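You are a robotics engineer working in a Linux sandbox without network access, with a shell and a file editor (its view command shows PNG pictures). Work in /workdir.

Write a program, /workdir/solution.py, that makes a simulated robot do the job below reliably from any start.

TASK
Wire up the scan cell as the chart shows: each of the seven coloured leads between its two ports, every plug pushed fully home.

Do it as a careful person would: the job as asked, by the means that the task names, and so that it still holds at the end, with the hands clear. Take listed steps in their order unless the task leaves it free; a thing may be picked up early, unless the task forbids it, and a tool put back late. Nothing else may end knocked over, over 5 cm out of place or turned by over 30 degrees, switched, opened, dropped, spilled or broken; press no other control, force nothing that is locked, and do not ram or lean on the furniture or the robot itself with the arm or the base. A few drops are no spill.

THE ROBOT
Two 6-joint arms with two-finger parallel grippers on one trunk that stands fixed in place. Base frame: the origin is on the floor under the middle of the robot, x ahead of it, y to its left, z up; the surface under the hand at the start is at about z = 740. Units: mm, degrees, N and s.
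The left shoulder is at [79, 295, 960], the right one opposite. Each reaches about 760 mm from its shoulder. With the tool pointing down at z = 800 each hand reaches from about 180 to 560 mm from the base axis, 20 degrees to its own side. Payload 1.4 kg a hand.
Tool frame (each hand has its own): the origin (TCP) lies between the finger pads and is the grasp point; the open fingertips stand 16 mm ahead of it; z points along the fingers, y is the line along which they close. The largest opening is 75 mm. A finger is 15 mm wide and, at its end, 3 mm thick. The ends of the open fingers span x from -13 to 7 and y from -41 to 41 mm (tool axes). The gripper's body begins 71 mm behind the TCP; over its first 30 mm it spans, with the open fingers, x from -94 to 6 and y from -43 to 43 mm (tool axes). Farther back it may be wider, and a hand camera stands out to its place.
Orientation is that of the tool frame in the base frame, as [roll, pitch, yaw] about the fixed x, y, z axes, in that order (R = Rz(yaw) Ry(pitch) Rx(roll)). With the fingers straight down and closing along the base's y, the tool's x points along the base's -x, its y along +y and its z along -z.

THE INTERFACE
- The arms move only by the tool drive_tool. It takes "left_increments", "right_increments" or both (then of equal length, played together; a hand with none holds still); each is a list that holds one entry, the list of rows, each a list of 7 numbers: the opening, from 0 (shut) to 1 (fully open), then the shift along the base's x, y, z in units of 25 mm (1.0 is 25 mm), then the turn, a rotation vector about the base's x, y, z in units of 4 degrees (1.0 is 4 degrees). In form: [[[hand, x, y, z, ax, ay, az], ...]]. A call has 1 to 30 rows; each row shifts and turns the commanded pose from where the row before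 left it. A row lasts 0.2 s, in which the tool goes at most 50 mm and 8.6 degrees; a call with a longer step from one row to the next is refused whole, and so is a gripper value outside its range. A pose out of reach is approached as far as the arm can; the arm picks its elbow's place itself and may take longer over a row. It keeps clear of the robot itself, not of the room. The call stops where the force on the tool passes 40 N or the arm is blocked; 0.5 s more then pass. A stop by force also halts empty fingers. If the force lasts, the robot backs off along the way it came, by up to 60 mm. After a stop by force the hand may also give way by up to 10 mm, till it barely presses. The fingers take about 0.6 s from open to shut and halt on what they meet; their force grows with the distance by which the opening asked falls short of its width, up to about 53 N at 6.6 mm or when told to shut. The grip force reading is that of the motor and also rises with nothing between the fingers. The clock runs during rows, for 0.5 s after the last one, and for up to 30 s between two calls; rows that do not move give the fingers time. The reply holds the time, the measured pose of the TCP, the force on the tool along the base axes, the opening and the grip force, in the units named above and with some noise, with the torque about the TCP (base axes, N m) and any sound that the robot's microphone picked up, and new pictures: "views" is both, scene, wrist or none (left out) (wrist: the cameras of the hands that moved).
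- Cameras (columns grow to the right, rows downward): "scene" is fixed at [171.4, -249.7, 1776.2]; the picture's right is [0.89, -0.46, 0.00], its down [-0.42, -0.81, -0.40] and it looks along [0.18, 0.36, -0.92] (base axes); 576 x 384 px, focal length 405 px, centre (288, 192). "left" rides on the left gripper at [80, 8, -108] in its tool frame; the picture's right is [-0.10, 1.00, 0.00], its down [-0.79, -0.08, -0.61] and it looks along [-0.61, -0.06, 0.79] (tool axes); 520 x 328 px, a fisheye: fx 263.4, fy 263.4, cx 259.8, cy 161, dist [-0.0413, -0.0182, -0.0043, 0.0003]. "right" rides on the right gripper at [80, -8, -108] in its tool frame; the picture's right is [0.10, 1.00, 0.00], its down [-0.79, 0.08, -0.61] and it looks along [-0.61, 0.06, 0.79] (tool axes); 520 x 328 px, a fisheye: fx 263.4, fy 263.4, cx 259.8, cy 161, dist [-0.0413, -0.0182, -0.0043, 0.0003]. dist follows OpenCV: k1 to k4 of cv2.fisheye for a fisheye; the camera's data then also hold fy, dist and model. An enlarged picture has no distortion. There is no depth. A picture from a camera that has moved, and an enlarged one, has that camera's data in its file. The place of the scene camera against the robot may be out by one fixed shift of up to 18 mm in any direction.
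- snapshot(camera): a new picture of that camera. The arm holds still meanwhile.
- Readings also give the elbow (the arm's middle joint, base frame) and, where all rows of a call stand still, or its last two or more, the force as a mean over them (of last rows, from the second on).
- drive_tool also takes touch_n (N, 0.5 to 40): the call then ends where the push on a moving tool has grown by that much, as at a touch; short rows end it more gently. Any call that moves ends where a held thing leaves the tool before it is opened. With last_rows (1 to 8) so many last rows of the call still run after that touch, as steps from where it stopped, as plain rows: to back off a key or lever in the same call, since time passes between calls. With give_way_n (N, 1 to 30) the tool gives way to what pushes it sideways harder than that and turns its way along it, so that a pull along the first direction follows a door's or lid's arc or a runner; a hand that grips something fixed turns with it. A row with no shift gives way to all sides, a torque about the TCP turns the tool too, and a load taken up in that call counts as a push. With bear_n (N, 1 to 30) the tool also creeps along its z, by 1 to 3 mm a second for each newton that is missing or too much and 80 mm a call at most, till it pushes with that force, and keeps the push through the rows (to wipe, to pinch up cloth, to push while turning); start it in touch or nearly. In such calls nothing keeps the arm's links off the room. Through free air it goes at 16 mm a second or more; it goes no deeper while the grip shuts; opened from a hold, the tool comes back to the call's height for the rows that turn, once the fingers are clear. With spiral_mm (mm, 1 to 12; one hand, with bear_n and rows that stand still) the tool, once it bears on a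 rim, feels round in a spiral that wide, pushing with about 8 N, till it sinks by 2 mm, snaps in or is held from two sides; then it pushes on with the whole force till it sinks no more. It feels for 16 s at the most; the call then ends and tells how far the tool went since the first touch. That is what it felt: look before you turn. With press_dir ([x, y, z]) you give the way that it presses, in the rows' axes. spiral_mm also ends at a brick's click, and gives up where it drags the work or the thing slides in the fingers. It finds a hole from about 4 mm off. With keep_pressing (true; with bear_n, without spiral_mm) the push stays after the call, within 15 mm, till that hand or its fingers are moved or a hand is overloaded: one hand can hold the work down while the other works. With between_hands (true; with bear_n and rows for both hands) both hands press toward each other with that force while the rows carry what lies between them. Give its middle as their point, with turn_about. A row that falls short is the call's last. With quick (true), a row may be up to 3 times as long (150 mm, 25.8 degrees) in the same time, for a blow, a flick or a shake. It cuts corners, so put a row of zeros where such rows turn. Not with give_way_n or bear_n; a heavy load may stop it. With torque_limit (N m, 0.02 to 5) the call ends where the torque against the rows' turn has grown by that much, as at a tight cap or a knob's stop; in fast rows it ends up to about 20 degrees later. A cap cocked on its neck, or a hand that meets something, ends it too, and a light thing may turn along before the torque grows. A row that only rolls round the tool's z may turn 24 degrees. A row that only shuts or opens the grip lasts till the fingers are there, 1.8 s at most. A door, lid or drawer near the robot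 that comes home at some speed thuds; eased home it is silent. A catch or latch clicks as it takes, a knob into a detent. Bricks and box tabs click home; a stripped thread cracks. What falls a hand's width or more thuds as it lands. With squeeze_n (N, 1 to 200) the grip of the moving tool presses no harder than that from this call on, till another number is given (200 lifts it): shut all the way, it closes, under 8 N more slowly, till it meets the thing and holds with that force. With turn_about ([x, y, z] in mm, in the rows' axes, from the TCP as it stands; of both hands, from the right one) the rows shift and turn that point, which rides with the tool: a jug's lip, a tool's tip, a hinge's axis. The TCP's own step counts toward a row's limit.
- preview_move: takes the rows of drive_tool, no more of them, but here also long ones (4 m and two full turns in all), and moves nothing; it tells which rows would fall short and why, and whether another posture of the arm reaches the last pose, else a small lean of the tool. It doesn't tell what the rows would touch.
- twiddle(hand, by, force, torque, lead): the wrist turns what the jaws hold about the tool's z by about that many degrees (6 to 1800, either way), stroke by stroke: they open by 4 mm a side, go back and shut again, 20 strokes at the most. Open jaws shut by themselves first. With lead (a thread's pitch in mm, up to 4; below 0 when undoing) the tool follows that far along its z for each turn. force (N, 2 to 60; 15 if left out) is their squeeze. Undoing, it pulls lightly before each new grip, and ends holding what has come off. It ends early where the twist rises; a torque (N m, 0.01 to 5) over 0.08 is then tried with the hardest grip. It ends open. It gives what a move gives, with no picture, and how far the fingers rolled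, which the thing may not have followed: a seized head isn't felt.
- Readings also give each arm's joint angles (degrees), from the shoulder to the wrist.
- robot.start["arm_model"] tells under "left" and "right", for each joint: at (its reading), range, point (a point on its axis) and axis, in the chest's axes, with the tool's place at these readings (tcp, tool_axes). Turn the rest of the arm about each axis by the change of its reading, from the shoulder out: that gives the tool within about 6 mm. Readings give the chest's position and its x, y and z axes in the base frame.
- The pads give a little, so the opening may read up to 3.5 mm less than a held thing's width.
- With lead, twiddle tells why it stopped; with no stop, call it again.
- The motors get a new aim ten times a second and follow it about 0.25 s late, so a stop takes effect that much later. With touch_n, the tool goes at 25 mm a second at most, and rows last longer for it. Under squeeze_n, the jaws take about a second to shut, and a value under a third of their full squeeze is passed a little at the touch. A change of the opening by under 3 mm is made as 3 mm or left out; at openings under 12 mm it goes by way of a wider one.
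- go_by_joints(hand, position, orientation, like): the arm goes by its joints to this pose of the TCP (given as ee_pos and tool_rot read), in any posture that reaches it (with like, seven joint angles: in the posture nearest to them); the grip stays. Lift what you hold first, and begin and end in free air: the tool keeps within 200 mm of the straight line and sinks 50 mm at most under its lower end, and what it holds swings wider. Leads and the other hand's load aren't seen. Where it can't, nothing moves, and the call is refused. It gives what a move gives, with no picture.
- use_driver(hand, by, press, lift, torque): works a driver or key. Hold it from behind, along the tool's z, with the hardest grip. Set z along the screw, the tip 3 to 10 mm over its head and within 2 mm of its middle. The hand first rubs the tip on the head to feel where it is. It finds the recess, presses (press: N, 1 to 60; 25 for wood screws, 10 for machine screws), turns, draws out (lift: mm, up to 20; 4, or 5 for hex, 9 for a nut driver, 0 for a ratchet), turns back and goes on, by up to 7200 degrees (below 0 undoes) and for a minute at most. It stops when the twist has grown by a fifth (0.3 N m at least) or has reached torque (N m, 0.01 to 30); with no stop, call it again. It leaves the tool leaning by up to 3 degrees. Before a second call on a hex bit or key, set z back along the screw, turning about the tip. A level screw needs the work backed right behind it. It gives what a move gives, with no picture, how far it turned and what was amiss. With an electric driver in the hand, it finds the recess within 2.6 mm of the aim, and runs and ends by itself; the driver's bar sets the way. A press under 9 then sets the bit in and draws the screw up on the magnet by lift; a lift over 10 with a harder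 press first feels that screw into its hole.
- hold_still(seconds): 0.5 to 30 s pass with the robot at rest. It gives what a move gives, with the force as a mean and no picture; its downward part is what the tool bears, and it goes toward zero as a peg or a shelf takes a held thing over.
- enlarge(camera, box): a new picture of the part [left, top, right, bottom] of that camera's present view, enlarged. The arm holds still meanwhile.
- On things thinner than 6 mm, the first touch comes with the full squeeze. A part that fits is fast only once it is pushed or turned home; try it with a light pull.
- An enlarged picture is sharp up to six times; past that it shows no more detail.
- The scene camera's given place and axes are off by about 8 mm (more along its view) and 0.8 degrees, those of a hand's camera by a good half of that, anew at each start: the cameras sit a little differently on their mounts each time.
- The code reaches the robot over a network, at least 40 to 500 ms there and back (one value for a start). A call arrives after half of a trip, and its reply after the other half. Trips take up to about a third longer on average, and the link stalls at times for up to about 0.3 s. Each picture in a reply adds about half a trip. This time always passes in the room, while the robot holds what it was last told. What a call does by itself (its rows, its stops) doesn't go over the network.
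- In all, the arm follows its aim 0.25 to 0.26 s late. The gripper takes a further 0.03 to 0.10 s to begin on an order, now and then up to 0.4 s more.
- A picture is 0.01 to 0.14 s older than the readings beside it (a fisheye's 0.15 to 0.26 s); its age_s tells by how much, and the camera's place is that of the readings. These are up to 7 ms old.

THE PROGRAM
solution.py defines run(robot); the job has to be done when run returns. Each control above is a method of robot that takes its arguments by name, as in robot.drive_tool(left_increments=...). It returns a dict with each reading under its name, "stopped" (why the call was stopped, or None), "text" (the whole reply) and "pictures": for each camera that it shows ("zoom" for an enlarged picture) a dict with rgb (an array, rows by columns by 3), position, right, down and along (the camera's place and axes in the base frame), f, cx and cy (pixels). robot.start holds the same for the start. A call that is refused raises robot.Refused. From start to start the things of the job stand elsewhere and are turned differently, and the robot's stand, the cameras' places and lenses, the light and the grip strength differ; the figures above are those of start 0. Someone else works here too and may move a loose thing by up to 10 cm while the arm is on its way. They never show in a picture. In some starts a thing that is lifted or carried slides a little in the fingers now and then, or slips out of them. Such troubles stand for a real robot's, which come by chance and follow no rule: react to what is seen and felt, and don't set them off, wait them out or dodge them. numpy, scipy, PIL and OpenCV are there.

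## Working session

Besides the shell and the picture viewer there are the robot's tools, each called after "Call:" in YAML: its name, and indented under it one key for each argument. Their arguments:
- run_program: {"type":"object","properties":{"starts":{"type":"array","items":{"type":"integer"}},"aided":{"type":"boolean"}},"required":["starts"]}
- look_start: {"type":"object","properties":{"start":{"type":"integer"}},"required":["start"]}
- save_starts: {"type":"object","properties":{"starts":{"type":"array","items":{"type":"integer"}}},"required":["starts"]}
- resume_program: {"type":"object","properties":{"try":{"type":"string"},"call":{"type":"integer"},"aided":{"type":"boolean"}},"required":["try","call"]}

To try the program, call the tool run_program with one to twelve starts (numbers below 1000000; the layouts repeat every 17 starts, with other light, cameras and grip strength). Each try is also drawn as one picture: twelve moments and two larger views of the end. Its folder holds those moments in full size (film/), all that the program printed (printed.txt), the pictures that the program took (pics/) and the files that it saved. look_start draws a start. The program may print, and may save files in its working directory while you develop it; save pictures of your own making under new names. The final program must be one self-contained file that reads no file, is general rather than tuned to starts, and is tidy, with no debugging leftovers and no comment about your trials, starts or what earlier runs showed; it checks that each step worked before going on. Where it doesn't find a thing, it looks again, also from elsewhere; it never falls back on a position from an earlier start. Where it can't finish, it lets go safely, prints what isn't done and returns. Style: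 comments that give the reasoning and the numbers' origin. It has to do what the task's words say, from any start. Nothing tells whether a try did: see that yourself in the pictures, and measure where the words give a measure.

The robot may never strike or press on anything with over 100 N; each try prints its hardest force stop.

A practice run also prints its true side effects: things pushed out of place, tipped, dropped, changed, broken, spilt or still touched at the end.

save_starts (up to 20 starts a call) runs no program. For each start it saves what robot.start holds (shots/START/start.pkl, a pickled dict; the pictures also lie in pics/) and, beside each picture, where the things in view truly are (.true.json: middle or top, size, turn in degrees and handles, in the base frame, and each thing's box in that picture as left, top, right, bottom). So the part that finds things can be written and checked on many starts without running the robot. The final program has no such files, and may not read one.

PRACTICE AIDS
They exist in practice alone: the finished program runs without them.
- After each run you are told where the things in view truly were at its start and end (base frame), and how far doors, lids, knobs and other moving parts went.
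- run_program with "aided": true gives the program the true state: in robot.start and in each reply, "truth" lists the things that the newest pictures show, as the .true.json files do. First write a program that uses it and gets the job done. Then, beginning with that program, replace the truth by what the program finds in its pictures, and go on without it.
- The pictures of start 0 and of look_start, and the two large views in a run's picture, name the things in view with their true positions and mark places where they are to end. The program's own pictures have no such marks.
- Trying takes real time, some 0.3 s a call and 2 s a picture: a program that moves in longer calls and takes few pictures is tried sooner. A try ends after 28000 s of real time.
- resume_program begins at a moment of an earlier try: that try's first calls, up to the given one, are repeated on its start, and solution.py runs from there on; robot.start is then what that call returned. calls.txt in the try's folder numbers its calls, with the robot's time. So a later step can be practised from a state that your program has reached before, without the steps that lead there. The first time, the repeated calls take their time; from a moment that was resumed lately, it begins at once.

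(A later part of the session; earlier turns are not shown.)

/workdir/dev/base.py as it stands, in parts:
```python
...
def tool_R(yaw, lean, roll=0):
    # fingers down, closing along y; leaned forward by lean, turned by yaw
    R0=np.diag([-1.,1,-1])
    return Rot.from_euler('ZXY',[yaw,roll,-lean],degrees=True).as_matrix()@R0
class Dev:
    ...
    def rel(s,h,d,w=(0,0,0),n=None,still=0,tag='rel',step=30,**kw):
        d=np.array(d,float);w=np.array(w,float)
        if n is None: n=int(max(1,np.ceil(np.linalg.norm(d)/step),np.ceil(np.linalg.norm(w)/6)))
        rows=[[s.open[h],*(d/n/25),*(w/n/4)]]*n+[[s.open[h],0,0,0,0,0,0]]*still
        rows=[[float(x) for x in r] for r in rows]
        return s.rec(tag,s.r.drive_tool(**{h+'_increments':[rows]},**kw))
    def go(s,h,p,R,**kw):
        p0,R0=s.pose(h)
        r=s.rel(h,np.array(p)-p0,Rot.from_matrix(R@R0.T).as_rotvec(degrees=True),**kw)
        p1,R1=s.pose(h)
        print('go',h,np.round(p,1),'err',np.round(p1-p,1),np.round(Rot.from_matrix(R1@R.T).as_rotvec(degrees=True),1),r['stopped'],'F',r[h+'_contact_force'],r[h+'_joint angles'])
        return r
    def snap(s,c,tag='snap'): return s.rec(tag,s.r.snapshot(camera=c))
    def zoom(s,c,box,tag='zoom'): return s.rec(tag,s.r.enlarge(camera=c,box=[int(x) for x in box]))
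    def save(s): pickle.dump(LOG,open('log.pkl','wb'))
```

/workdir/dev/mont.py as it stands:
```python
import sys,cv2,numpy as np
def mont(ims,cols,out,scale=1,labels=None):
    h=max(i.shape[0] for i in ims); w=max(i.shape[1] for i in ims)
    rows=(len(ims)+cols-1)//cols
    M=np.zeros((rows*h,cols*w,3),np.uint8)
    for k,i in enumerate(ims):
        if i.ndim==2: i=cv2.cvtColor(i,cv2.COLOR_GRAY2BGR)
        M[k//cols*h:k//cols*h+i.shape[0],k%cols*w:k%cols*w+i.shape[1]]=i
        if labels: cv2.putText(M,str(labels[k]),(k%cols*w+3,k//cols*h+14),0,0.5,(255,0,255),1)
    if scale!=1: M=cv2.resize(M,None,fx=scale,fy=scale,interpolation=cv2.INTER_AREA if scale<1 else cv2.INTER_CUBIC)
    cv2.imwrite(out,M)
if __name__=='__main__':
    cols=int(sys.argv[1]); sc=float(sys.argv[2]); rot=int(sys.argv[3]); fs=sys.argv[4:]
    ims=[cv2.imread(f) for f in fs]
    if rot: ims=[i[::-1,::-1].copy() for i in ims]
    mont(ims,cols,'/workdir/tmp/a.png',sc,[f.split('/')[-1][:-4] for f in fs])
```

```bash
cd /workdir; ls runs; cat runs/003*/printed.txt
```

```text
002_start0
003_start0
003_start1
go left [500 200 830] err [-3.2 -0.1  0.5] [-0.5  0.8  0. ] None F [-3.5, 1.2, 0.4] [13.9, 31.3, 0.0, 101.1, 21.0, 95.9, 12.6]
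zero t 3.7 cmd [0. 0. 0.] pos [-3.1 -0.1  0.5] rot [-0.5  0.8  0. ] [-2.9, 0.4, 1.0] [13.9, 31.3, 0.0, 101.0, 21.0, 95.9, 12.6]
zero t 4.5 cmd [0. 0. 0.] pos [-3.1 -0.1  0.5] rot [-0.5  0.8  0. ] [-3.6, 0.4, 0.8] [13.9, 31.3, 0.0, 101.0, 21.0, 95.9, 12.6]
zero t 5.4 cmd [0. 0. 0.] pos [-3.  -0.1  0.5] rot [-0.5  0.8  0. ] [-3.5, 0.6, 1.0] [13.9, 31.3, 0.0, 101.0, 21.0, 95.9, 12.6]
hold t 9.1 cmd [0. 0. 0.] pos [-2.8 -0.2  0.6] rot [-0.5  0.7  0. ] [-1.4, 0.7, 1.0] [13.9, 31.4, 0.0, 101.0, 21.0, 95.9, 12.6]
hold t 12.7 cmd [0. 0. 0.] pos [-2.8 -0.5  0.6] rot [-0.5  0.7  0. ] [-2.2, 0.4, 1.0] [13.9, 31.4, 0.0, 101.0, 21.0, 95.9, 12.6]
step t 14.0 cmd [1. 0. 0.] pos [-2.7 -0.5  0.6] rot [-0.5  0.7  0. ] [-2.1, -0.2, 1.0] [13.9, 31.4, 0.0, 101.0, 21.0, 95.9, 12.6]
step t 15.2 cmd [2. 0. 0.] pos [-1.2  0.   1. ] rot [-0.5  0.6  0. ] [-3.3, 0.6, 0.4] [13.8, 31.5, 0.0, 100.7, 21.0, 95.9, 12.6]
step t 16.5 cmd [3. 0. 0.] pos [ 1.1 -1.   1.9] rot [-0.5  0.4  0. ] [-3.6, 1.4, 1.0] [13.9, 31.7, 0.0, 100.2, 21.0, 95.9, 12.6]
step t 17.8 cmd [4. 0. 0.] pos [ 1.8 -1.   1.6] rot [-0.5  0.3  0. ] [-3.7, 0.1, 0.7] [13.8, 31.9, 0.0, 100.1, 21.0, 95.9, 12.6]
step t 19.1 cmd [3. 0. 0.] pos [ 1.7 -1.5  1.5] rot [-0.5  0.3  0. ] [0.1, 0.2, -0.2] [13.9, 31.9, 0.0, 100.1, 21.0, 95.9, 12.6]
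step t 20.3 cmd [2. 0. 0.] pos [-0.3 -1.3 -0.1] rot [-0.4  0.6 -0. ] [1.4, 0.3, 0.7] [14.0, 31.9, 0.0, 100.4, 21.0, 95.9, 12.6]
step t 21.6 cmd [1. 0. 0.] pos [-2.1 -1.2 -1.4] rot [-0.4  0.8 -0.1] [2.4, -1.0, 0.5] [14.0, 31.8, 0.0, 100.7, 20.9, 96.0, 12.6]
step t 22.9 cmd [0. 0. 0.] pos [-2.5 -0.8 -1.5] rot [-0.4  0.9 -0.1] [2.4, -0.4, -0.2] [14.0, 31.8, 0.0, 100.8, 20.9, 96.0, 12.6]
step t 24.1 cmd [-3.  0.  0.] pos [-6.6 -0.1 -2.7] rot [-0.4  1.  -0.1] [4.3, -0.7, -0.7] [14.0, 31.3, 0.0, 102.0, 20.5, 96.0, 12.6]
step t 25.4 cmd [0. 0. 0.] pos [-2.9 -0.9 -0.3] rot [-0.4  0.5 -0. ] [-2.6, 0.6, 0.0] [14.0, 31.4, 0.0, 101.3, 20.5, 96.0, 12.6]
step t 26.6 cmd [0. 1. 0.] pos [-2.4  0.4 -0.5] rot [-0.4  0.5  0.1] [-3.3, 0.0, 0.1] [13.8, 31.4, 0.0, 101.3, 20.4, 96.0, 12.6]
step t 27.9 cmd [0. 2. 0.] pos [-2.2  1.5 -0.4] rot [-0.4  0.5  0.1] [-3.2, 0.6, 1.3] [13.7, 31.4, 0.0, 101.3, 20.4, 95.9, 12.5]
step t 29.2 cmd [0. 3. 0.] pos [-1.5  2.2  0.3] rot [-0.4  0.4  0.1] [0.8, 0.1, 0.7] [13.6, 31.4, 0.0, 101.2, 20.4, 95.9, 12.3]
step t 30.4 cmd [0. 4. 0.] pos [-1.1  3.5  0.4] rot [-0.4  0.4  0.1] [-0.1, 0.3, -0.2] [13.4, 31.4, 0.0, 101.2, 20.4, 95.9, 12.2]
step t 31.7 cmd [0. 3. 0.] pos [-1.1  3.   0.4] rot [-0.4  0.4  0. ] [-2.0, 1.3, -0.5] [13.5, 31.4, 0.0, 101.2, 20.4, 95.9, 12.2]
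step t 33.0 cmd [0. 2. 0.] pos [-1.3  1.8  0.2] rot [-0.4  0.4 -0.1] [-1.6, 0.7, 0.9] [13.6, 31.4, 0.0, 101.2, 20.4, 96.0, 12.2]
step t 34.3 cmd [0. 1. 0.] pos [-1.3  1.5  0.2] rot [-0.4  0.4 -0.2] [-2.3, 0.6, -0.1] [13.7, 31.4, 0.0, 101.2, 20.4, 96.0, 12.2]
step t 35.5 cmd [0. 0. 0.] pos [-0.5 -0.6  1. ] rot [-0.4  0.2 -0.3] [-2.9, 1.6, 0.1] [13.9, 31.4, 0.0, 100.9, 20.4, 96.0, 12.2]
step t 36.8 cmd [ 0. -3.  0.] pos [-1.  -3.5  0.9] rot [-0.3  0.2 -0.5] [-2.7, 1.3, 0.5] [14.3, 31.5, 0.0, 100.8, 20.4, 96.1, 12.4]
step t 38.1 cmd [0. 0. 0.] pos [-0.5 -1.5  0.9] rot [-0.3  0.2 -0.3] [-0.5, 0.2, 0.0] [14.0, 31.5, 0.0, 100.9, 20.4, 96.1, 12.3]
step t 39.3 cmd [0. 0. 1.] pos [-0.5 -1.3  1.1] rot [-0.3  0.1 -0.2] [1.6, -1.5, 0.7] [14.0, 31.4, 0.0, 100.9, 20.5, 96.1, 12.3]
step t 40.6 cmd [0. 0. 2.] pos [-0.4 -1.2  1.4] rot [-0.3  0.1 -0.2] [1.4, -0.3, -1.1] [14.0, 31.4, 0.0, 100.9, 20.5, 96.1, 12.3]
step t 41.9 cmd [0. 0. 3.] pos [-0.4 -1.2  1.4] rot [-0.3  0.1 -0.2] [1.4, -0.7, -0.6] [14.0, 31.4, 0.0, 100.9, 20.5, 96.1, 12.3]
step t 43.1 cmd [0. 0. 4.] pos [ 0.  -1.1  2. ] rot [-0.4  0.1 -0.3] [1.1, -0.4, -1.5] [14.0, 31.4, 0.0, 100.8, 20.5, 96.1, 12.3]
step t 44.4 cmd [0. 0. 3.] pos [ 0.  -1.1  1.9] rot [-0.4  0.1 -0.3] [0.2, -0.3, -0.3] [14.0, 31.4, 0.0, 100.8, 20.5, 96.1, 12.3]
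step t 45.7 cmd [0. 0. 2.] pos [ 0.  -1.   1.7] rot [-0.3  0.1 -0.2] [0.6, 0.0, -0.2] [14.0, 31.4, 0.0, 100.8, 20.5, 96.1, 12.3]
step t 46.9 cmd [0. 0. 1.] pos [-0.2 -0.5  1.5] rot [-0.3  0.1 -0.2] [0.4, -0.1, 0.7] [14.0, 31.4, 0.0, 100.9, 20.5, 96.1, 12.3]
step t 48.2 cmd [0. 0. 0.] pos [-1.6 -0.9  0.2] rot [-0.3  0.3 -0.3] [0.4, -0.2, 0.3] [14.0, 31.4, 0.0, 101.1, 20.4, 96.1, 12.3]
step t 49.5 cmd [ 0.  0. -3.] pos [-3.1 -0.8 -2.4] rot [-0.2  0.6 -0.4] [-1.6, 0.6, 1.7] [14.1, 31.7, 0.0, 101.3, 20.3, 96.1, 12.3]
step t 50.7 cmd [0. 0. 0.] pos [-2.  -1.8 -1.3] rot [-0.2  0.5 -0.4] [-2.1, 1.1, -0.9] [14.1, 31.6, 0.0, 101.2, 20.3, 96.1, 12.3]
big t 52.2 cmd [20.  0.  0.] pos [20.9 -2.1  2.5] rot [-0.4 -0.6  0.2] [-4.5, -0.3, 0.9] [13.5, 34.9, 0.0, 95.1, 21.9, 96.1, 12.2]
  settle t 53.5 cmd [20.  0.  0.] pos [20.6 -2.1  1.7] rot [-0.4 -0.4  0.2] [-3.6, 0.7, -0.1] [13.5, 35.0, 0.0, 95.1, 22.0, 96.1, 12.2]
  settle t 54.8 cmd [20.  0.  0.] pos [20.6 -2.1  1.7] rot [-0.4 -0.4  0.2] [-3.1, 1.0, 0.1] [13.5, 35.0, 0.0, 95.1, 22.0, 96.1, 12.2]
big t 56.2 cmd [20. 20.  0.] pos [18.8 20.1 -1.6] rot [0.2 0.5 0.4] [4.2, -1.1, -1.0] [10.9, 34.8, 0.0, 96.1, 22.1, 95.4, 10.0]
  settle t 57.6 cmd [20. 20.  0.] pos [18.3 20.4 -1.5] rot [0.2 0.5 0.3] [4.3, -1.1, -0.7] [10.8, 34.7, 0.0, 96.2, 22.1, 95.3, 9.9]
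  settle t 58.9 cmd [20. 20.  0.] pos [18.3 20.5 -1.5] rot [0.2 0.5 0.3] [3.0, -0.4, -0.3] [10.8, 34.7, 0.0, 96.2, 22.1, 95.3, 9.8]
big t 60.3 cmd [20. 20. 20.] pos [21.7 19.8 16.3] rot [ 0.1 -0.2  0.3] [-0.4, 0.9, -2.2] [10.8, 33.2, 0.0, 94.4, 24.8, 95.3, 9.8]
  settle t 61.6 cmd [20. 20. 20.] pos [20.9 20.1 16.6] rot [0.1 0.1 0.3] [0.8, -0.4, -1.9] [10.8, 33.1, 0.0, 94.3, 25.0, 95.3, 9.8]
  settle t 62.9 cmd [20. 20. 20.] pos [21.  20.1 16.8] rot [0.1 0.  0.3] [0.7, -1.1, -1.7] [10.8, 33.1, 0.0, 94.3, 25.0, 95.3, 9.8]
big t 64.3 cmd [ 0. 20. 20.] pos [-2.3 21.4 17.5] rot [ 0.4  1.  -0. ] [3.6, -0.2, -0.3] [11.2, 29.1, 0.0, 100.2, 24.2, 95.4, 9.9]
  settle t 65.6 cmd [ 0. 20. 20.] pos [-2.4 20.8 17.7] rot [ 0.4  0.9 -0. ] [4.7, -1.1, -0.7] [11.3, 29.1, 0.0, 100.2, 24.1, 95.4, 9.9]
  settle t 66.9 cmd [ 0. 20. 20.] pos [-2.5 20.7 17.7] rot [ 0.4  0.9 -0. ] [3.8, -0.8, -0.8] [11.3, 29.1, 0.0, 100.2, 24.1, 95.4, 9.9]
big t 68.3 cmd [ 0.  0. 20.] pos [-0.7 -1.1 20.9] rot [-0.4  0.1 -0.7] [-4.0, 1.7, 0.1] [14.0, 29.4, 0.0, 99.2, 24.1, 95.9, 11.9]
  settle t 69.7 cmd [ 0.  0. 20.] pos [-0.6 -1.1 20.9] rot [-0.4  0.  -0.6] [-3.9, 0.6, -0.3] [14.0, 29.4, 0.0, 99.1, 24.1, 96.0, 12.0]
  settle t 70.9 cmd [ 0.  0. 20.] pos [-0.5 -1.2 20.9] rot [-0.4  0.  -0.6] [-2.9, 1.0, -0.1] [14.0, 29.4, 0.0, 99.1, 24.1, 96.0, 12.0]
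big t 72.4 cmd [0. 0. 0.] pos [-3.  -0.8  1.3] rot [-0.2  0.8 -0.6] [-0.2, 0.8, 2.3] [14.0, 31.3, 0.0, 100.9, 21.2, 96.0, 12.1]
  settle t 73.7 cmd [0. 0. 0.] pos [-2.4 -1.   1.3] rot [-0.2  0.5 -0.6] [0.7, -0.7, 1.0] [14.0, 31.3, 0.0, 100.9, 20.9, 96.0, 12.1]
  settle t 74.9 cmd [0. 0. 0.] pos [-2.5 -0.9  1.2] rot [-0.2  0.5 -0.6] [0.0, 0.2, 2.5] [14.0, 31.3, 0.0, 101.0, 20.9, 96.0, 12.1]
go left [500 200 830] err [-4.6 -1.3  1. ] [-0.2  0.6 -0.7] None F [-3.6, 0.2, 0.4] [14.1, 31.0, 0.0, 101.5, 20.7, 95.9, 12.0]
zero t 5.0 cmd [0. 0. 0.] pos [-4.5 -1.3  1. ] rot [-0.2  0.6 -0.7] [-3.4, 1.5, 0.7] [14.1, 31.0, 0.0, 101.5, 20.7, 96.0, 12.1]
zero t 6.1 cmd [0. 0. 0.] pos [-4.4 -1.3  1. ] rot [-0.2  0.6 -0.7] [-3.3, 0.4, 0.5] [14.1, 31.1, 0.0, 101.5, 20.7, 96.0, 12.1]
zero t 7.1 cmd [0. 0. 0.] pos [-4.3 -1.3  1.1] rot [-0.2  0.6 -0.7] [-2.4, 0.6, 0.3] [14.1, 31.1, 0.0, 101.5, 20.7, 96.0, 12.1]
hold t 10.8 cmd [0. 0. 0.] pos [-3.9 -1.5  0.9] rot [-0.2  0.6 -0.7] [-2.4, 0.8, 0.4] [14.1, 31.1, 0.0, 101.4, 20.7, 96.0, 12.1]
hold t 14.6 cmd [0. 0. 0.] pos [-3.8 -1.5  0.9] rot [-0.2  0.5 -0.7] [-2.2, 0.7, -0.3] [14.1, 31.1, 0.0, 101.4, 20.6, 96.0, 12.1]
step t 16.0 cmd [1. 0. 0.] pos [-3.5 -0.6  0.1] rot [-0.2  0.6 -0.6] [-3.4, 1.3, 0.8] [14.0, 31.3, 0.0, 101.3, 20.6, 96.0, 12.1]
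step t 17.4 cmd [2. 0. 0.] pos [-2.1 -0.9  0.2] rot [-0.2  0.5 -0.5] [-4.0, 0.5, 1.1] [14.0, 31.5, 0.0, 101.0, 20.6, 96.0, 12.1]
step t 18.8 cmd [3. 0. 0.] pos [-0.1 -1.5  0.5] rot [-0.3  0.3 -0.5] [-3.6, 1.2, 0.2] [14.0, 31.7, 0.0, 100.5, 20.7, 96.0, 12.1]
step t 20.1 cmd [4. 0. 0.] pos [ 0.1 -0.6 -0.4] rot [-0.3  0.4 -0.4] [-3.5, 1.0, 0.8] [13.9, 31.8, 0.0, 100.5, 20.7, 96.0, 12.1]
step t 21.5 cmd [3. 0. 0.] pos [ 0.  -0.7 -0.3] rot [-0.3  0.4 -0.4] [0.8, 0.6, 0.3] [13.9, 31.8, 0.0, 100.6, 20.6, 96.0, 12.1]
step t 22.9 cmd [2. 0. 0.] pos [ 0.  -0.6 -0.4] rot [-0.3  0.4 -0.4] [0.9, -0.7, 0.9] [13.9, 31.8, 0.0, 100.6, 20.6, 96.0, 12.1]
step t 24.3 cmd [1. 0. 0.] pos [-0.3 -1.5 -0.3] rot [-0.3  0.4 -0.6] [1.0, -1.2, 0.9] [14.0, 31.8, 0.0, 100.6, 20.6, 96.0, 12.1]
step t 25.7 cmd [0. 0. 0.] pos [-2.8 -1.  -2. ] rot [-0.2  0.7 -0.6] [2.7, -0.5, 0.1] [14.0, 31.7, 0.0, 101.0, 20.6, 96.0, 12.1]
step t 27.1 cmd [-3.  0.  0.] pos [-6.7 -1.  -1.9] rot [-0.1  0.9 -0.6] [4.4, -0.4, -0.6] [14.2, 31.1, 0.0, 102.0, 20.4, 96.0, 12.1]
step t 28.4 cmd [0. 0. 0.] pos [-4.9 -1.5 -0.8] rot [-0.2  0.7 -0.6] [-2.9, 1.5, -0.3] [14.2, 31.2, 0.0, 101.6, 20.4, 96.0, 12.1]
step t 29.8 cmd [0. 1. 0.] pos [-4.8 -1.6 -0.7] rot [-0.2  0.7 -0.6] [-2.7, 0.9, 0.0] [14.2, 31.2, 0.0, 101.6, 20.4, 96.0, 12.1]
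step t 31.2 cmd [0. 2. 0.] pos [-4.2  0.6 -0.8] rot [-0.2  0.6 -0.4] [1.2, -0.4, -0.5] [13.9, 31.2, 0.0, 101.7, 20.4, 96.0, 12.1]
step t 32.6 cmd [0. 3. 0.] pos [-4.1  1.5 -0.8] rot [-0.2  0.6 -0.3] [2.2, -1.7, 0.4] [13.8, 31.2, 0.0, 101.7, 20.4, 96.0, 12.1]
step t 34.0 cmd [0. 4. 0.] pos [-3.7  2.5 -0.5] rot [-0.2  0.6 -0.2] [2.0, -1.3, 0.5] [13.7, 31.2, 0.0, 101.7, 20.4, 96.0, 12.1]
step t 35.4 cmd [0. 3. 0.] pos [-3.8  2.5 -0.6] rot [-0.2  0.7 -0.2] [1.7, -0.1, 0.0] [13.6, 31.2, 0.0, 101.7, 20.4, 96.0, 12.1]
step t 36.8 cmd [0. 2. 0.] pos [-3.8  1.8 -0.9] rot [-0.2  0.6 -0.2] [-1.5, 0.1, -0.1] [13.7, 31.2, 0.0, 101.7, 20.3, 96.0, 12.1]
step t 38.2 cmd [0. 1. 0.] pos [-3.9  1.  -1. ] rot [-0.2  0.6 -0.3] [-2.6, 0.9, 1.2] [13.8, 31.2, 0.0, 101.6, 20.3, 96.0, 12.1]
step t 39.5 cmd [0. 0. 0.] pos [-3.5 -0.2 -0.5] rot [-0.2  0.5 -0.5] [-1.4, 0.5, -0.6] [14.0, 31.2, 0.0, 101.5, 20.3, 96.0, 12.1]
step t 40.9 cmd [ 0. -3.  0.] pos [-2.3 -4.6  1. ] rot [-0.3  0.2 -0.6] [-2.2, 2.0, 1.2] [14.5, 31.3, 0.0, 101.2, 20.3, 96.1, 12.4]
step t 42.3 cmd [0. 0. 0.] pos [-1.7 -1.7  0.7] rot [-0.3  0.2 -0.3] [-3.5, 0.0, 0.7] [14.1, 31.3, 0.0, 101.2, 20.3, 96.1, 12.4]
step t 43.7 cmd [0. 0. 1.] pos [-1.6 -1.1  0.7] rot [-0.3  0.2 -0.2] [0.9, -1.2, -0.3] [14.0, 31.3, 0.0, 101.2, 20.3, 96.1, 12.4]
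step t 45.1 cmd [0. 0. 2.] pos [-1.1 -1.3  1.1] rot [-0.4  0.1 -0.3] [-1.6, 0.3, -0.1] [14.1, 31.3, 0.0, 101.1, 20.3, 96.1, 12.4]
step t 46.5 cmd [0. 0. 3.] pos [-0.6 -1.5  2. ] rot [-0.4  0.  -0.3] [-1.6, -0.1, -1.4] [14.1, 31.2, 0.0, 101.0, 20.3, 96.1, 12.4]
step t 47.9 cmd [0. 0. 4.] pos [ 0.4 -1.7  3. ] rot [-0.4 -0.2 -0.3] [-1.0, 0.0, -1.4] [14.1, 31.2, 0.0, 100.9, 20.4, 96.1, 12.4]
step t 49.2 cmd [0. 0. 3.] pos [ 0.6 -1.7  3.2] rot [-0.4 -0.2 -0.3] [-1.2, 1.0, -0.9] [14.1, 31.2, 0.0, 100.8, 20.4, 96.1, 12.4]
step t 50.6 cmd [0. 0. 2.] pos [ 0.6 -1.7  3.1] rot [-0.4 -0.2 -0.3] [-1.6, 0.3, 0.0] [14.1, 31.3, 0.0, 100.8, 20.4, 96.1, 12.4]
step t 52.0 cmd [0. 0. 1.] pos [-0.1 -1.5  2.2] rot [-0.4  0.  -0.3] [1.5, -0.7, 0.3] [14.1, 31.2, 0.0, 101.0, 20.3, 96.1, 12.4]
step t 53.4 cmd [0. 0. 0.] pos [-0.4 -1.4  1.9] rot [-0.4  0.  -0.3] [1.7, -0.2, 0.6] [14.1, 31.3, 0.0, 101.0, 20.3, 96.1, 12.4]
step t 54.7 cmd [ 0.  0. -3.] pos [-2.4  0.1 -0.1] rot [-0.3  0.3 -0.1] [0.0, -0.5, 1.2] [13.9, 31.3, 0.0, 101.4, 20.2, 96.1, 12.4]
step t 56.2 cmd [0. 0. 0.] pos [-2.4 -0.9  0.3] rot [-0.3  0.2 -0.2] [-1.9, 0.3, -1.6] [14.0, 31.2, 0.0, 101.4, 20.2, 96.1, 12.4]
big t 57.7 cmd [20.  0.  0.] pos [21.4 -0.6  2.6] rot [-0.5 -0.8  0.4] [-4.0, 2.3, -0.3] [13.3, 34.8, 0.0, 95.3, 21.7, 96.1, 12.3]
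  settle t 59.2 cmd [20.  0.  0.] pos [20.8  0.   2.5] rot [-0.4 -0.6  0.5] [-2.7, 1.6, -0.4] [13.3, 34.8, 0.0, 95.3, 21.9, 96.1, 12.3]
  settle t 60.7 cmd [20.  0.  0.] pos [20.9  0.   2.6] rot [-0.4 -0.6  0.5] [-3.4, 0.6, 0.3] [13.3, 34.8, 0.0, 95.3, 21.9, 96.1, 12.3]
big t 62.3 cmd [20. 20.  0.] pos [19.  20.1 -1.8] rot [0.1 0.3 0.6] [2.6, -1.2, -0.6] [10.9, 34.7, 0.0, 96.3, 21.9, 95.4, 10.2]
  settle t 63.6 cmd [20. 20.  0.] pos [17.8 20.1 -2. ] rot [0.1 0.5 0.5] [3.8, -1.6, -0.9] [10.8, 34.6, 0.0, 96.5, 21.9, 95.3, 10.1]
  settle t 65.0 cmd [20. 20.  0.] pos [17.7 20.2 -1.9] rot [0.1 0.5 0.5] [2.8, -0.5, -0.7] [10.8, 34.5, 0.0, 96.5, 21.9, 95.3, 10.1]
big t 66.7 cmd [20. 20. 20.] pos [20.8 19.4 17.5] rot [-0.1 -0.3  0.5] [0.1, -0.5, -3.2] [10.9, 32.8, 0.0, 94.8, 24.6, 95.3, 10.1]
  settle t 68.0 cmd [20. 20. 20.] pos [19.9 19.6 17.2] rot [ 0.  -0.1  0.5] [0.0, 0.1, -0.9] [10.9, 32.8, 0.0, 94.7, 24.8, 95.3, 10.1]
  settle t 69.4 cmd [20. 20. 20.] pos [20.  19.5 17.4] rot [ 0.  -0.1  0.5] [0.7, -0.2, -1.9] [10.9, 32.8, 0.0, 94.7, 24.8, 95.3, 10.1]
big t 71.0 cmd [ 0. 20. 20.] pos [-2.7 21.2 18.2] rot [0.2 0.9 0.2] [3.7, -0.8, -0.5] [11.2, 28.9, 0.0, 100.4, 24.1, 95.3, 10.1]
  settle t 72.5 cmd [ 0. 20. 20.] pos [-3.  21.1 17.9] rot [0.2 0.8 0.2] [4.2, -0.3, -1.1] [11.2, 28.8, 0.0, 100.7, 23.8, 95.3, 10.1]
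  settle t 73.8 cmd [ 0. 20. 20.] pos [-3.1 21.1 17.9] rot [0.2 0.8 0.2] [3.7, -0.7, -0.8] [11.2, 28.8, 0.0, 100.7, 23.8, 95.3, 10.1]
big t 75.4 cmd [ 0.  0. 20.] pos [-1.4 -0.6 21.8] rot [-0.4 -0.1 -0.8] [-4.0, 1.2, -0.3] [13.9, 29.1, 0.0, 99.6, 23.8, 95.8, 11.7]
  settle t 76.8 cmd [ 0.  0. 20.] pos [-1.4 -0.5 21.8] rot [-0.4 -0.1 -0.7] [-2.4, 1.4, 0.7] [13.9, 29.1, 0.0, 99.6, 23.8, 95.9, 11.9]
  settle t 78.2 cmd [ 0.  0. 20.] pos [-1.3 -0.5 21.8] rot [-0.4 -0.1 -0.7] [-1.5, -0.4, 0.3] [13.9, 29.1, 0.0, 99.6, 23.8, 95.9, 11.9]
big t 79.8 cmd [0. 0. 0.] pos [-3.1 -0.9  1.8] rot [-0.2  0.6 -0.7] [1.0, 0.4, 1.5] [14.1, 31.2, 0.0, 101.1, 20.9, 95.9, 12.0]
  settle t 81.2 cmd [0. 0. 0.] pos [-2.8 -1.2  1.5] rot [-0.3  0.4 -0.6] [0.4, 0.8, 1.9] [14.1, 31.2, 0.0, 101.2, 20.7, 96.0, 12.1]
  settle t 82.6 cmd [0. 0. 0.] pos [-2.9 -1.2  1.4] rot [-0.3  0.5 -0.6] [0.2, -0.5, 0.3] [14.1, 31.2, 0.0, 101.2, 20.7, 96.0, 12.1]
```

```bash
cd /workdir
sed -i 's/^LOG=\[\]/LOG=[]\n_F=open("out.txt","w")\ndef print(*a):\n    _F.write(" ".join(str(x) for x in a)+"\\n"); _F.flush()/' dev/base.py
cat > dev/e3.py <<'EOF'
def run(robot):
    d=Dev(robot)
    def view(h,target,yaw,lean,dist,half,tag,row=105):
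        R=tool_R(yaw,lean)
        sg=1 if h=='left' else -1
        cam=np.array([80,8*sg,-108.]); al=np.array([-0.61,-0.06*sg,0.79]); dn=np.array([-0.79,-0.08*sg,-0.61])
        a=(row-161)/263.4
        ray=np.cos(a)*al+np.sin(a)*dn
        p=np.array(target)-R@(cam+ray*dist)
        d.go(h,p,R,still=1)
        d.zoom(h,[260-half,max(0,row-half),260+half,row+half],tag)
    try:
        for h,items in (('left',[('sensor',392),('gate',295),('ctrl',170),('ctrl',60)]),('right',[('ctrl',20),('lamp',-90),('stage',-185),('psu',-295)])):
            for n,y in items:
                b=np.degrees(np.arctan2(y-(300 if h=='left' else -300),520))*0.5
                for yaw,lean,dist in ((0,30,180),(b+25,22,190),(b-25,12,200)):
                    view(h,[580,y,770],yaw,lean+12,dist,100,n)
            pl=[('blue',(461,301),-12),('green',(500,406),-20)] if h=='left' else [('red',(482,20),20),('purple',(394,-247),-12)]
            for n,xy,yw in pl:
                for yaw,lean in ((0,10),(70,25),(-60,-10)):
                    d.rel(h,[-10,0,50])
                    view(h,[*xy,746],yw+yaw,lean,185,48,n,row=125)
            d.rel(h,[-10,0,50])
            d.go(h,[300,400 if h=='left' else -400,950],tool_R(0,10))
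        d.zoom('scene',[330,0,500,190],'chart')
        d.snap('scene')
    finally:
        d.save()
EOF
cat dev/base.py dev/e3.py > solution.py
```

```text
(no output)
```

Call:
run_program:
  starts: [0]

```text
start 0: the program ran to its end; ended at 132 s after 90 calls; force stops 0; side effects: none; picture: runs/004_start0/film.png
truly, at the start (base frame, mm): blue lead middle [329.0, 308.0, 743.0]; blue plug middle [461.0, 301.0, 746.0], turned -102.0 degrees; blue plug middle [452.0, 260.0, 746.0], turned -102.0 degrees; yellow lead middle [336.0, -82.0, 743.0]; yellow plug middle [454.0, -31.0, 746.0], turned -69.0 degrees; yellow plug middle [469.0, -71.0, 746.0], turned -69.0 degrees; green lead middle [384.0, 469.0, 743.0]; green plug middle [514.0, 445.0, 746.0], turned -110.0 degrees; green plug middle [500.0, 406.0, 746.0], turned -110.0 degrees; orange lead middle [348.0, 130.0, 743.0]; orange plug middle [478.0, 149.0, 746.0], turned -91.0 degrees; orange plug middle [478.0, 107.0, 746.0], turned -91.0 degrees; purple lead middle [264.0, -240.0, 742.0]; purple plug middle [394.0, -247.0, 746.0], turned -102.0 degrees; purple plug middle [385.0, -288.0, 746.0], turned -102.0 degrees; red lead middle [353.0, -3.0, 743.0]
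truly, at the end (base frame, mm): blue lead middle [329.0, 308.0, 743.0]; blue plug middle [461.0, 301.0, 746.0], turned -102.0 degrees; blue plug middle [452.0, 260.0, 746.0], turned -102.0 degrees; yellow lead middle [336.0, -82.0, 743.0]; yellow plug middle [454.0, -31.0, 746.0], turned -69.0 degrees; yellow plug middle [469.0, -71.0, 746.0], turned -69.0 degrees; green lead middle [384.0, 469.0, 743.0]; green plug middle [514.0, 445.0, 746.0], turned -110.0 degrees; green plug middle [500.0, 406.0, 746.0], turned -110.0 degrees; orange lead middle [348.0, 130.0, 743.0]; orange plug middle [478.0, 149.0, 746.0], turned -91.0 degrees; orange plug middle [478.0, 107.0, 746.0], turned -91.0 degrees; purple lead middle [264.0, -240.0, 742.0]; purple plug middle [394.0, -247.0, 746.0], turned -102.0 degrees; purple plug middle [385.0, -288.0, 746.0], turned -102.0 degrees; red lead middle [353.0, -3.0, 743.0]
```

```bash
cd /workdir; cut -c1-100 runs/004*/out.txt; cd runs/004*/pics;  python3 /workdir/dev/mont.py 6 0.6 1 $(ls *zoom.png | head -36)
```

```text
go left [545.7 391.5 812. ] err [-5.1 -1.1 -1.8] [-0.2  1.   0.7] None F [-3.2, -0.8, 1.0] [-12.6, 3
go left [548.3 373.6 821.5] err [7.6 0.3 4.2] [ 0.4 -1.7 -1.4] None F [-3.9, 0.2, 0.3] [-5.9, 37.7, 
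go left [547.5 404.2 833.5] err [ 0.2  1.1 -0.4] [ 1.4 -0.1  1.2] None F [-4.6, -1.7, 0.6] [-13.4, 4
go left [545.7 294.5 812. ] err [-5.5 -4.2 -5.8] [-0.4  1.5 -1.6] None F [3.6, 0.3, -2.5] [0.9, 33.4
go left [546.7 279.6 821.5] err [5.1 1.9 6.1] [ 0.3 -1.6 -0. ] None F [-4.9, 1.3, 0.3] [5.6, 36.6, 0
go left [548.7 310.2 833.5] err [0.9 2.6 0.9] [ 1.1 -0.5  1.4] None F [-4.8, -0.6, 0.5] [-2.5, 42.2,
go left [545.7 169.5 812. ] err [-8.2 -1.1 -3.5] [-0.2  1.5 -1.8] None F [1.4, -0.5, 0.0] [17.7, 36.
go left [545.1 158.6 821.5] err [ 7.6 -1.8  3.6] [-0.2 -1.8  0. ] None F [-3.9, 2.8, 0.4] [20.2, 42.
go left [550.7 188.7 833.5] err [ 0.7  3.1 -1.7] [ 1.2 -1.1  1.5] None F [-5.0, 1.3, 0.1] [11.9, 44.
go left [545.7  59.5 812. ] err [-4.4 -0.9 -1.2] [-0.3  1.6 -1.9] None F [-3.7, 1.5, 1.0] [30.3, 44.
go left [544.2  51.9 821.5] err [ 4.4 -1.8  1.9] [-0.4 -1.3  0.1] None F [-5.1, 3.0, -0.4] [31.3, 51
go left [552.6  81.4 833.5] err [0.8 1.2 0.8] [ 0.7 -1.   1.5] None F [-3.8, 1.5, -0.5] [23.5, 53.5,
go left [440.9 306.3 795.3] err [-7.   0.6 -0.7] [-0.6  1.6 -0. ] None F [3.3, 0.2, -0.5] [-0.8, 34.
go left [442.8 273.7 788.3] err [-5.3  0.8  3.7] [-1.4  0.6 -0.7] None F [0.6, 0.0, 1.5] [7.4, 30.0,
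go left [461.1 303.8 799.4] err [-2.5  1.   2.1] [ 0.2 -1.7  0.7] None F [-4.3, 1.4, 0.0] [8.7, 43.9
go left [480.8 414.  795.3] err [-4.2 -0.2  3.7] [ 0.5  0.7 -0.9] None F [-1.4, -0.6, 1.7] [-13.9, 4
go left [478.2 381.5 788.3] err [-5.5 -1.3  4.2] [-1.4  0.1 -0.8] None F [-0.7, 0.5, 0.8] [-8.8, 34.
go left [500.5 408.8 799.4] err [-3.6 -1.3  3.9] [-0.1 -1.5  0.2] None F [-4.6, -0.4, 0.5] [-4.7, 48
go left [300 400 950] err [-0.5  5.2  3.5] [ 0.3  0.5 -1.6] None F [1.7, 1.3, 0.3] [-22.1, -1.4, 0.0
go right [545.7  20.5 812. ] err [-0.   0.3  1.5] [-0.2  0.8  0.9] None F [-6.8, -5.3, 2.8] [38.0, 5
go right [552.2  -3.9 821.5] err [-19.9   6.   -2.8] [ 1.9  4.8 -1.8] None F [-13.2, -2.2, 7.2] [30.
go right [545.6  25.2 833.5] err [19.2 -9.1 -4.1] [-1.7 -5.6 15.9] None F [-0.4, -0.1, -0.7] [34.4, 
go right [545.7 -89.5 812. ] err [-10.6  -2.5  -6.4] [-0.7  2.2 -0.9] None F [4.3, 1.9, -1.8] [27.7,
go right [ 550.3 -111.5  821.5] err [ 9.2 -1.4  9. ] [ 0.9 -2.1 -0.9] None F [-4.2, -1.6, -0.2] [18.
go right [546.2 -81.9 833.5] err [-0.1  1.4 -1. ] [ 1.2 -0.2  1.7] None F [-5.9, -3.1, 0.1] [25.8, 5
go right [ 545.7 -184.5  812. ] err [-8.5 -4.7 -5.4] [-0.5  1.7 -2. ] None F [3.4, 1.0, -1.0] [15.9,
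go right [ 548.6 -204.   821.5] err [9.9 1.  6.5] [ 0.9 -1.6  0.1] None F [-4.8, 0.1, 1.1] [8.3, 38.
go right [ 547.  -174.2  833.5] err [-2.   4.1 -0.4] [ 1.2 -0.1  1.7] None F [-4.8, -1.7, 0.0] [16.3
go right [ 545.7 -294.5  812. ] err [-6.5 -2.6 -6. ] [-0.2  1.3 -2. ] None F [4.2, 0.6, -1.4] [0.8, 
go right [ 546.8 -310.6  821.5] err [ 7.6 -0.7  6.2] [ 0.2 -1.6 -0. ] None F [-3.9, 0.9, 0.6] [-4.7,
go right [ 548.3 -280.8  833.5] err [-0.7  1.3 -1.7] [ 1.1 -0.4  1.8] None F [-4.9, -0.7, 0.9] [3.4,
go right [462.8  12.  795.3] err [ 0.3 -4.   4.1] [-0.6 -0.5 -1.3] None F [-5.3, -3.9, -0.1] [37.1, 
go right [483.  -12.8 788.3] err [-1.6  2.4  5.5] [-1.  -0.5 -0.7] None F [-5.0, -2.5, -0.3] [32.0, 
go right [479.3  21.  799.4] err [ -9.2 -12.6  15.3] [  7.  -13.1  41.3] None F [-1.9, -0.8, 0.3] [3
go right [ 373.5 -243.6  795.3] err [-3.3  2.5  6.7] [-0.2  1.1 -1.1] None F [2.7, 1.4, -1.9] [9.8, 
go right [ 377.4 -275.3  788.3] err [-5.5 -0.3  0.2] [-1.5  0.3 -0.6] None F [0.6, -0.6, 1.7] [0.6, 
go right [ 392.3 -244.8  799.4] err [-4.8 -2.3 -1. ] [ 0.1 -1.5  0.3] None F [0.5, -0.1, 0.6] [-2.6,
go right [ 300 -400  950] err [-1.8  1.1  4.3] [-0.5  0.5 -2.5] None F [2.4, -1.3, 0.4] [-21.1, -2.2
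```

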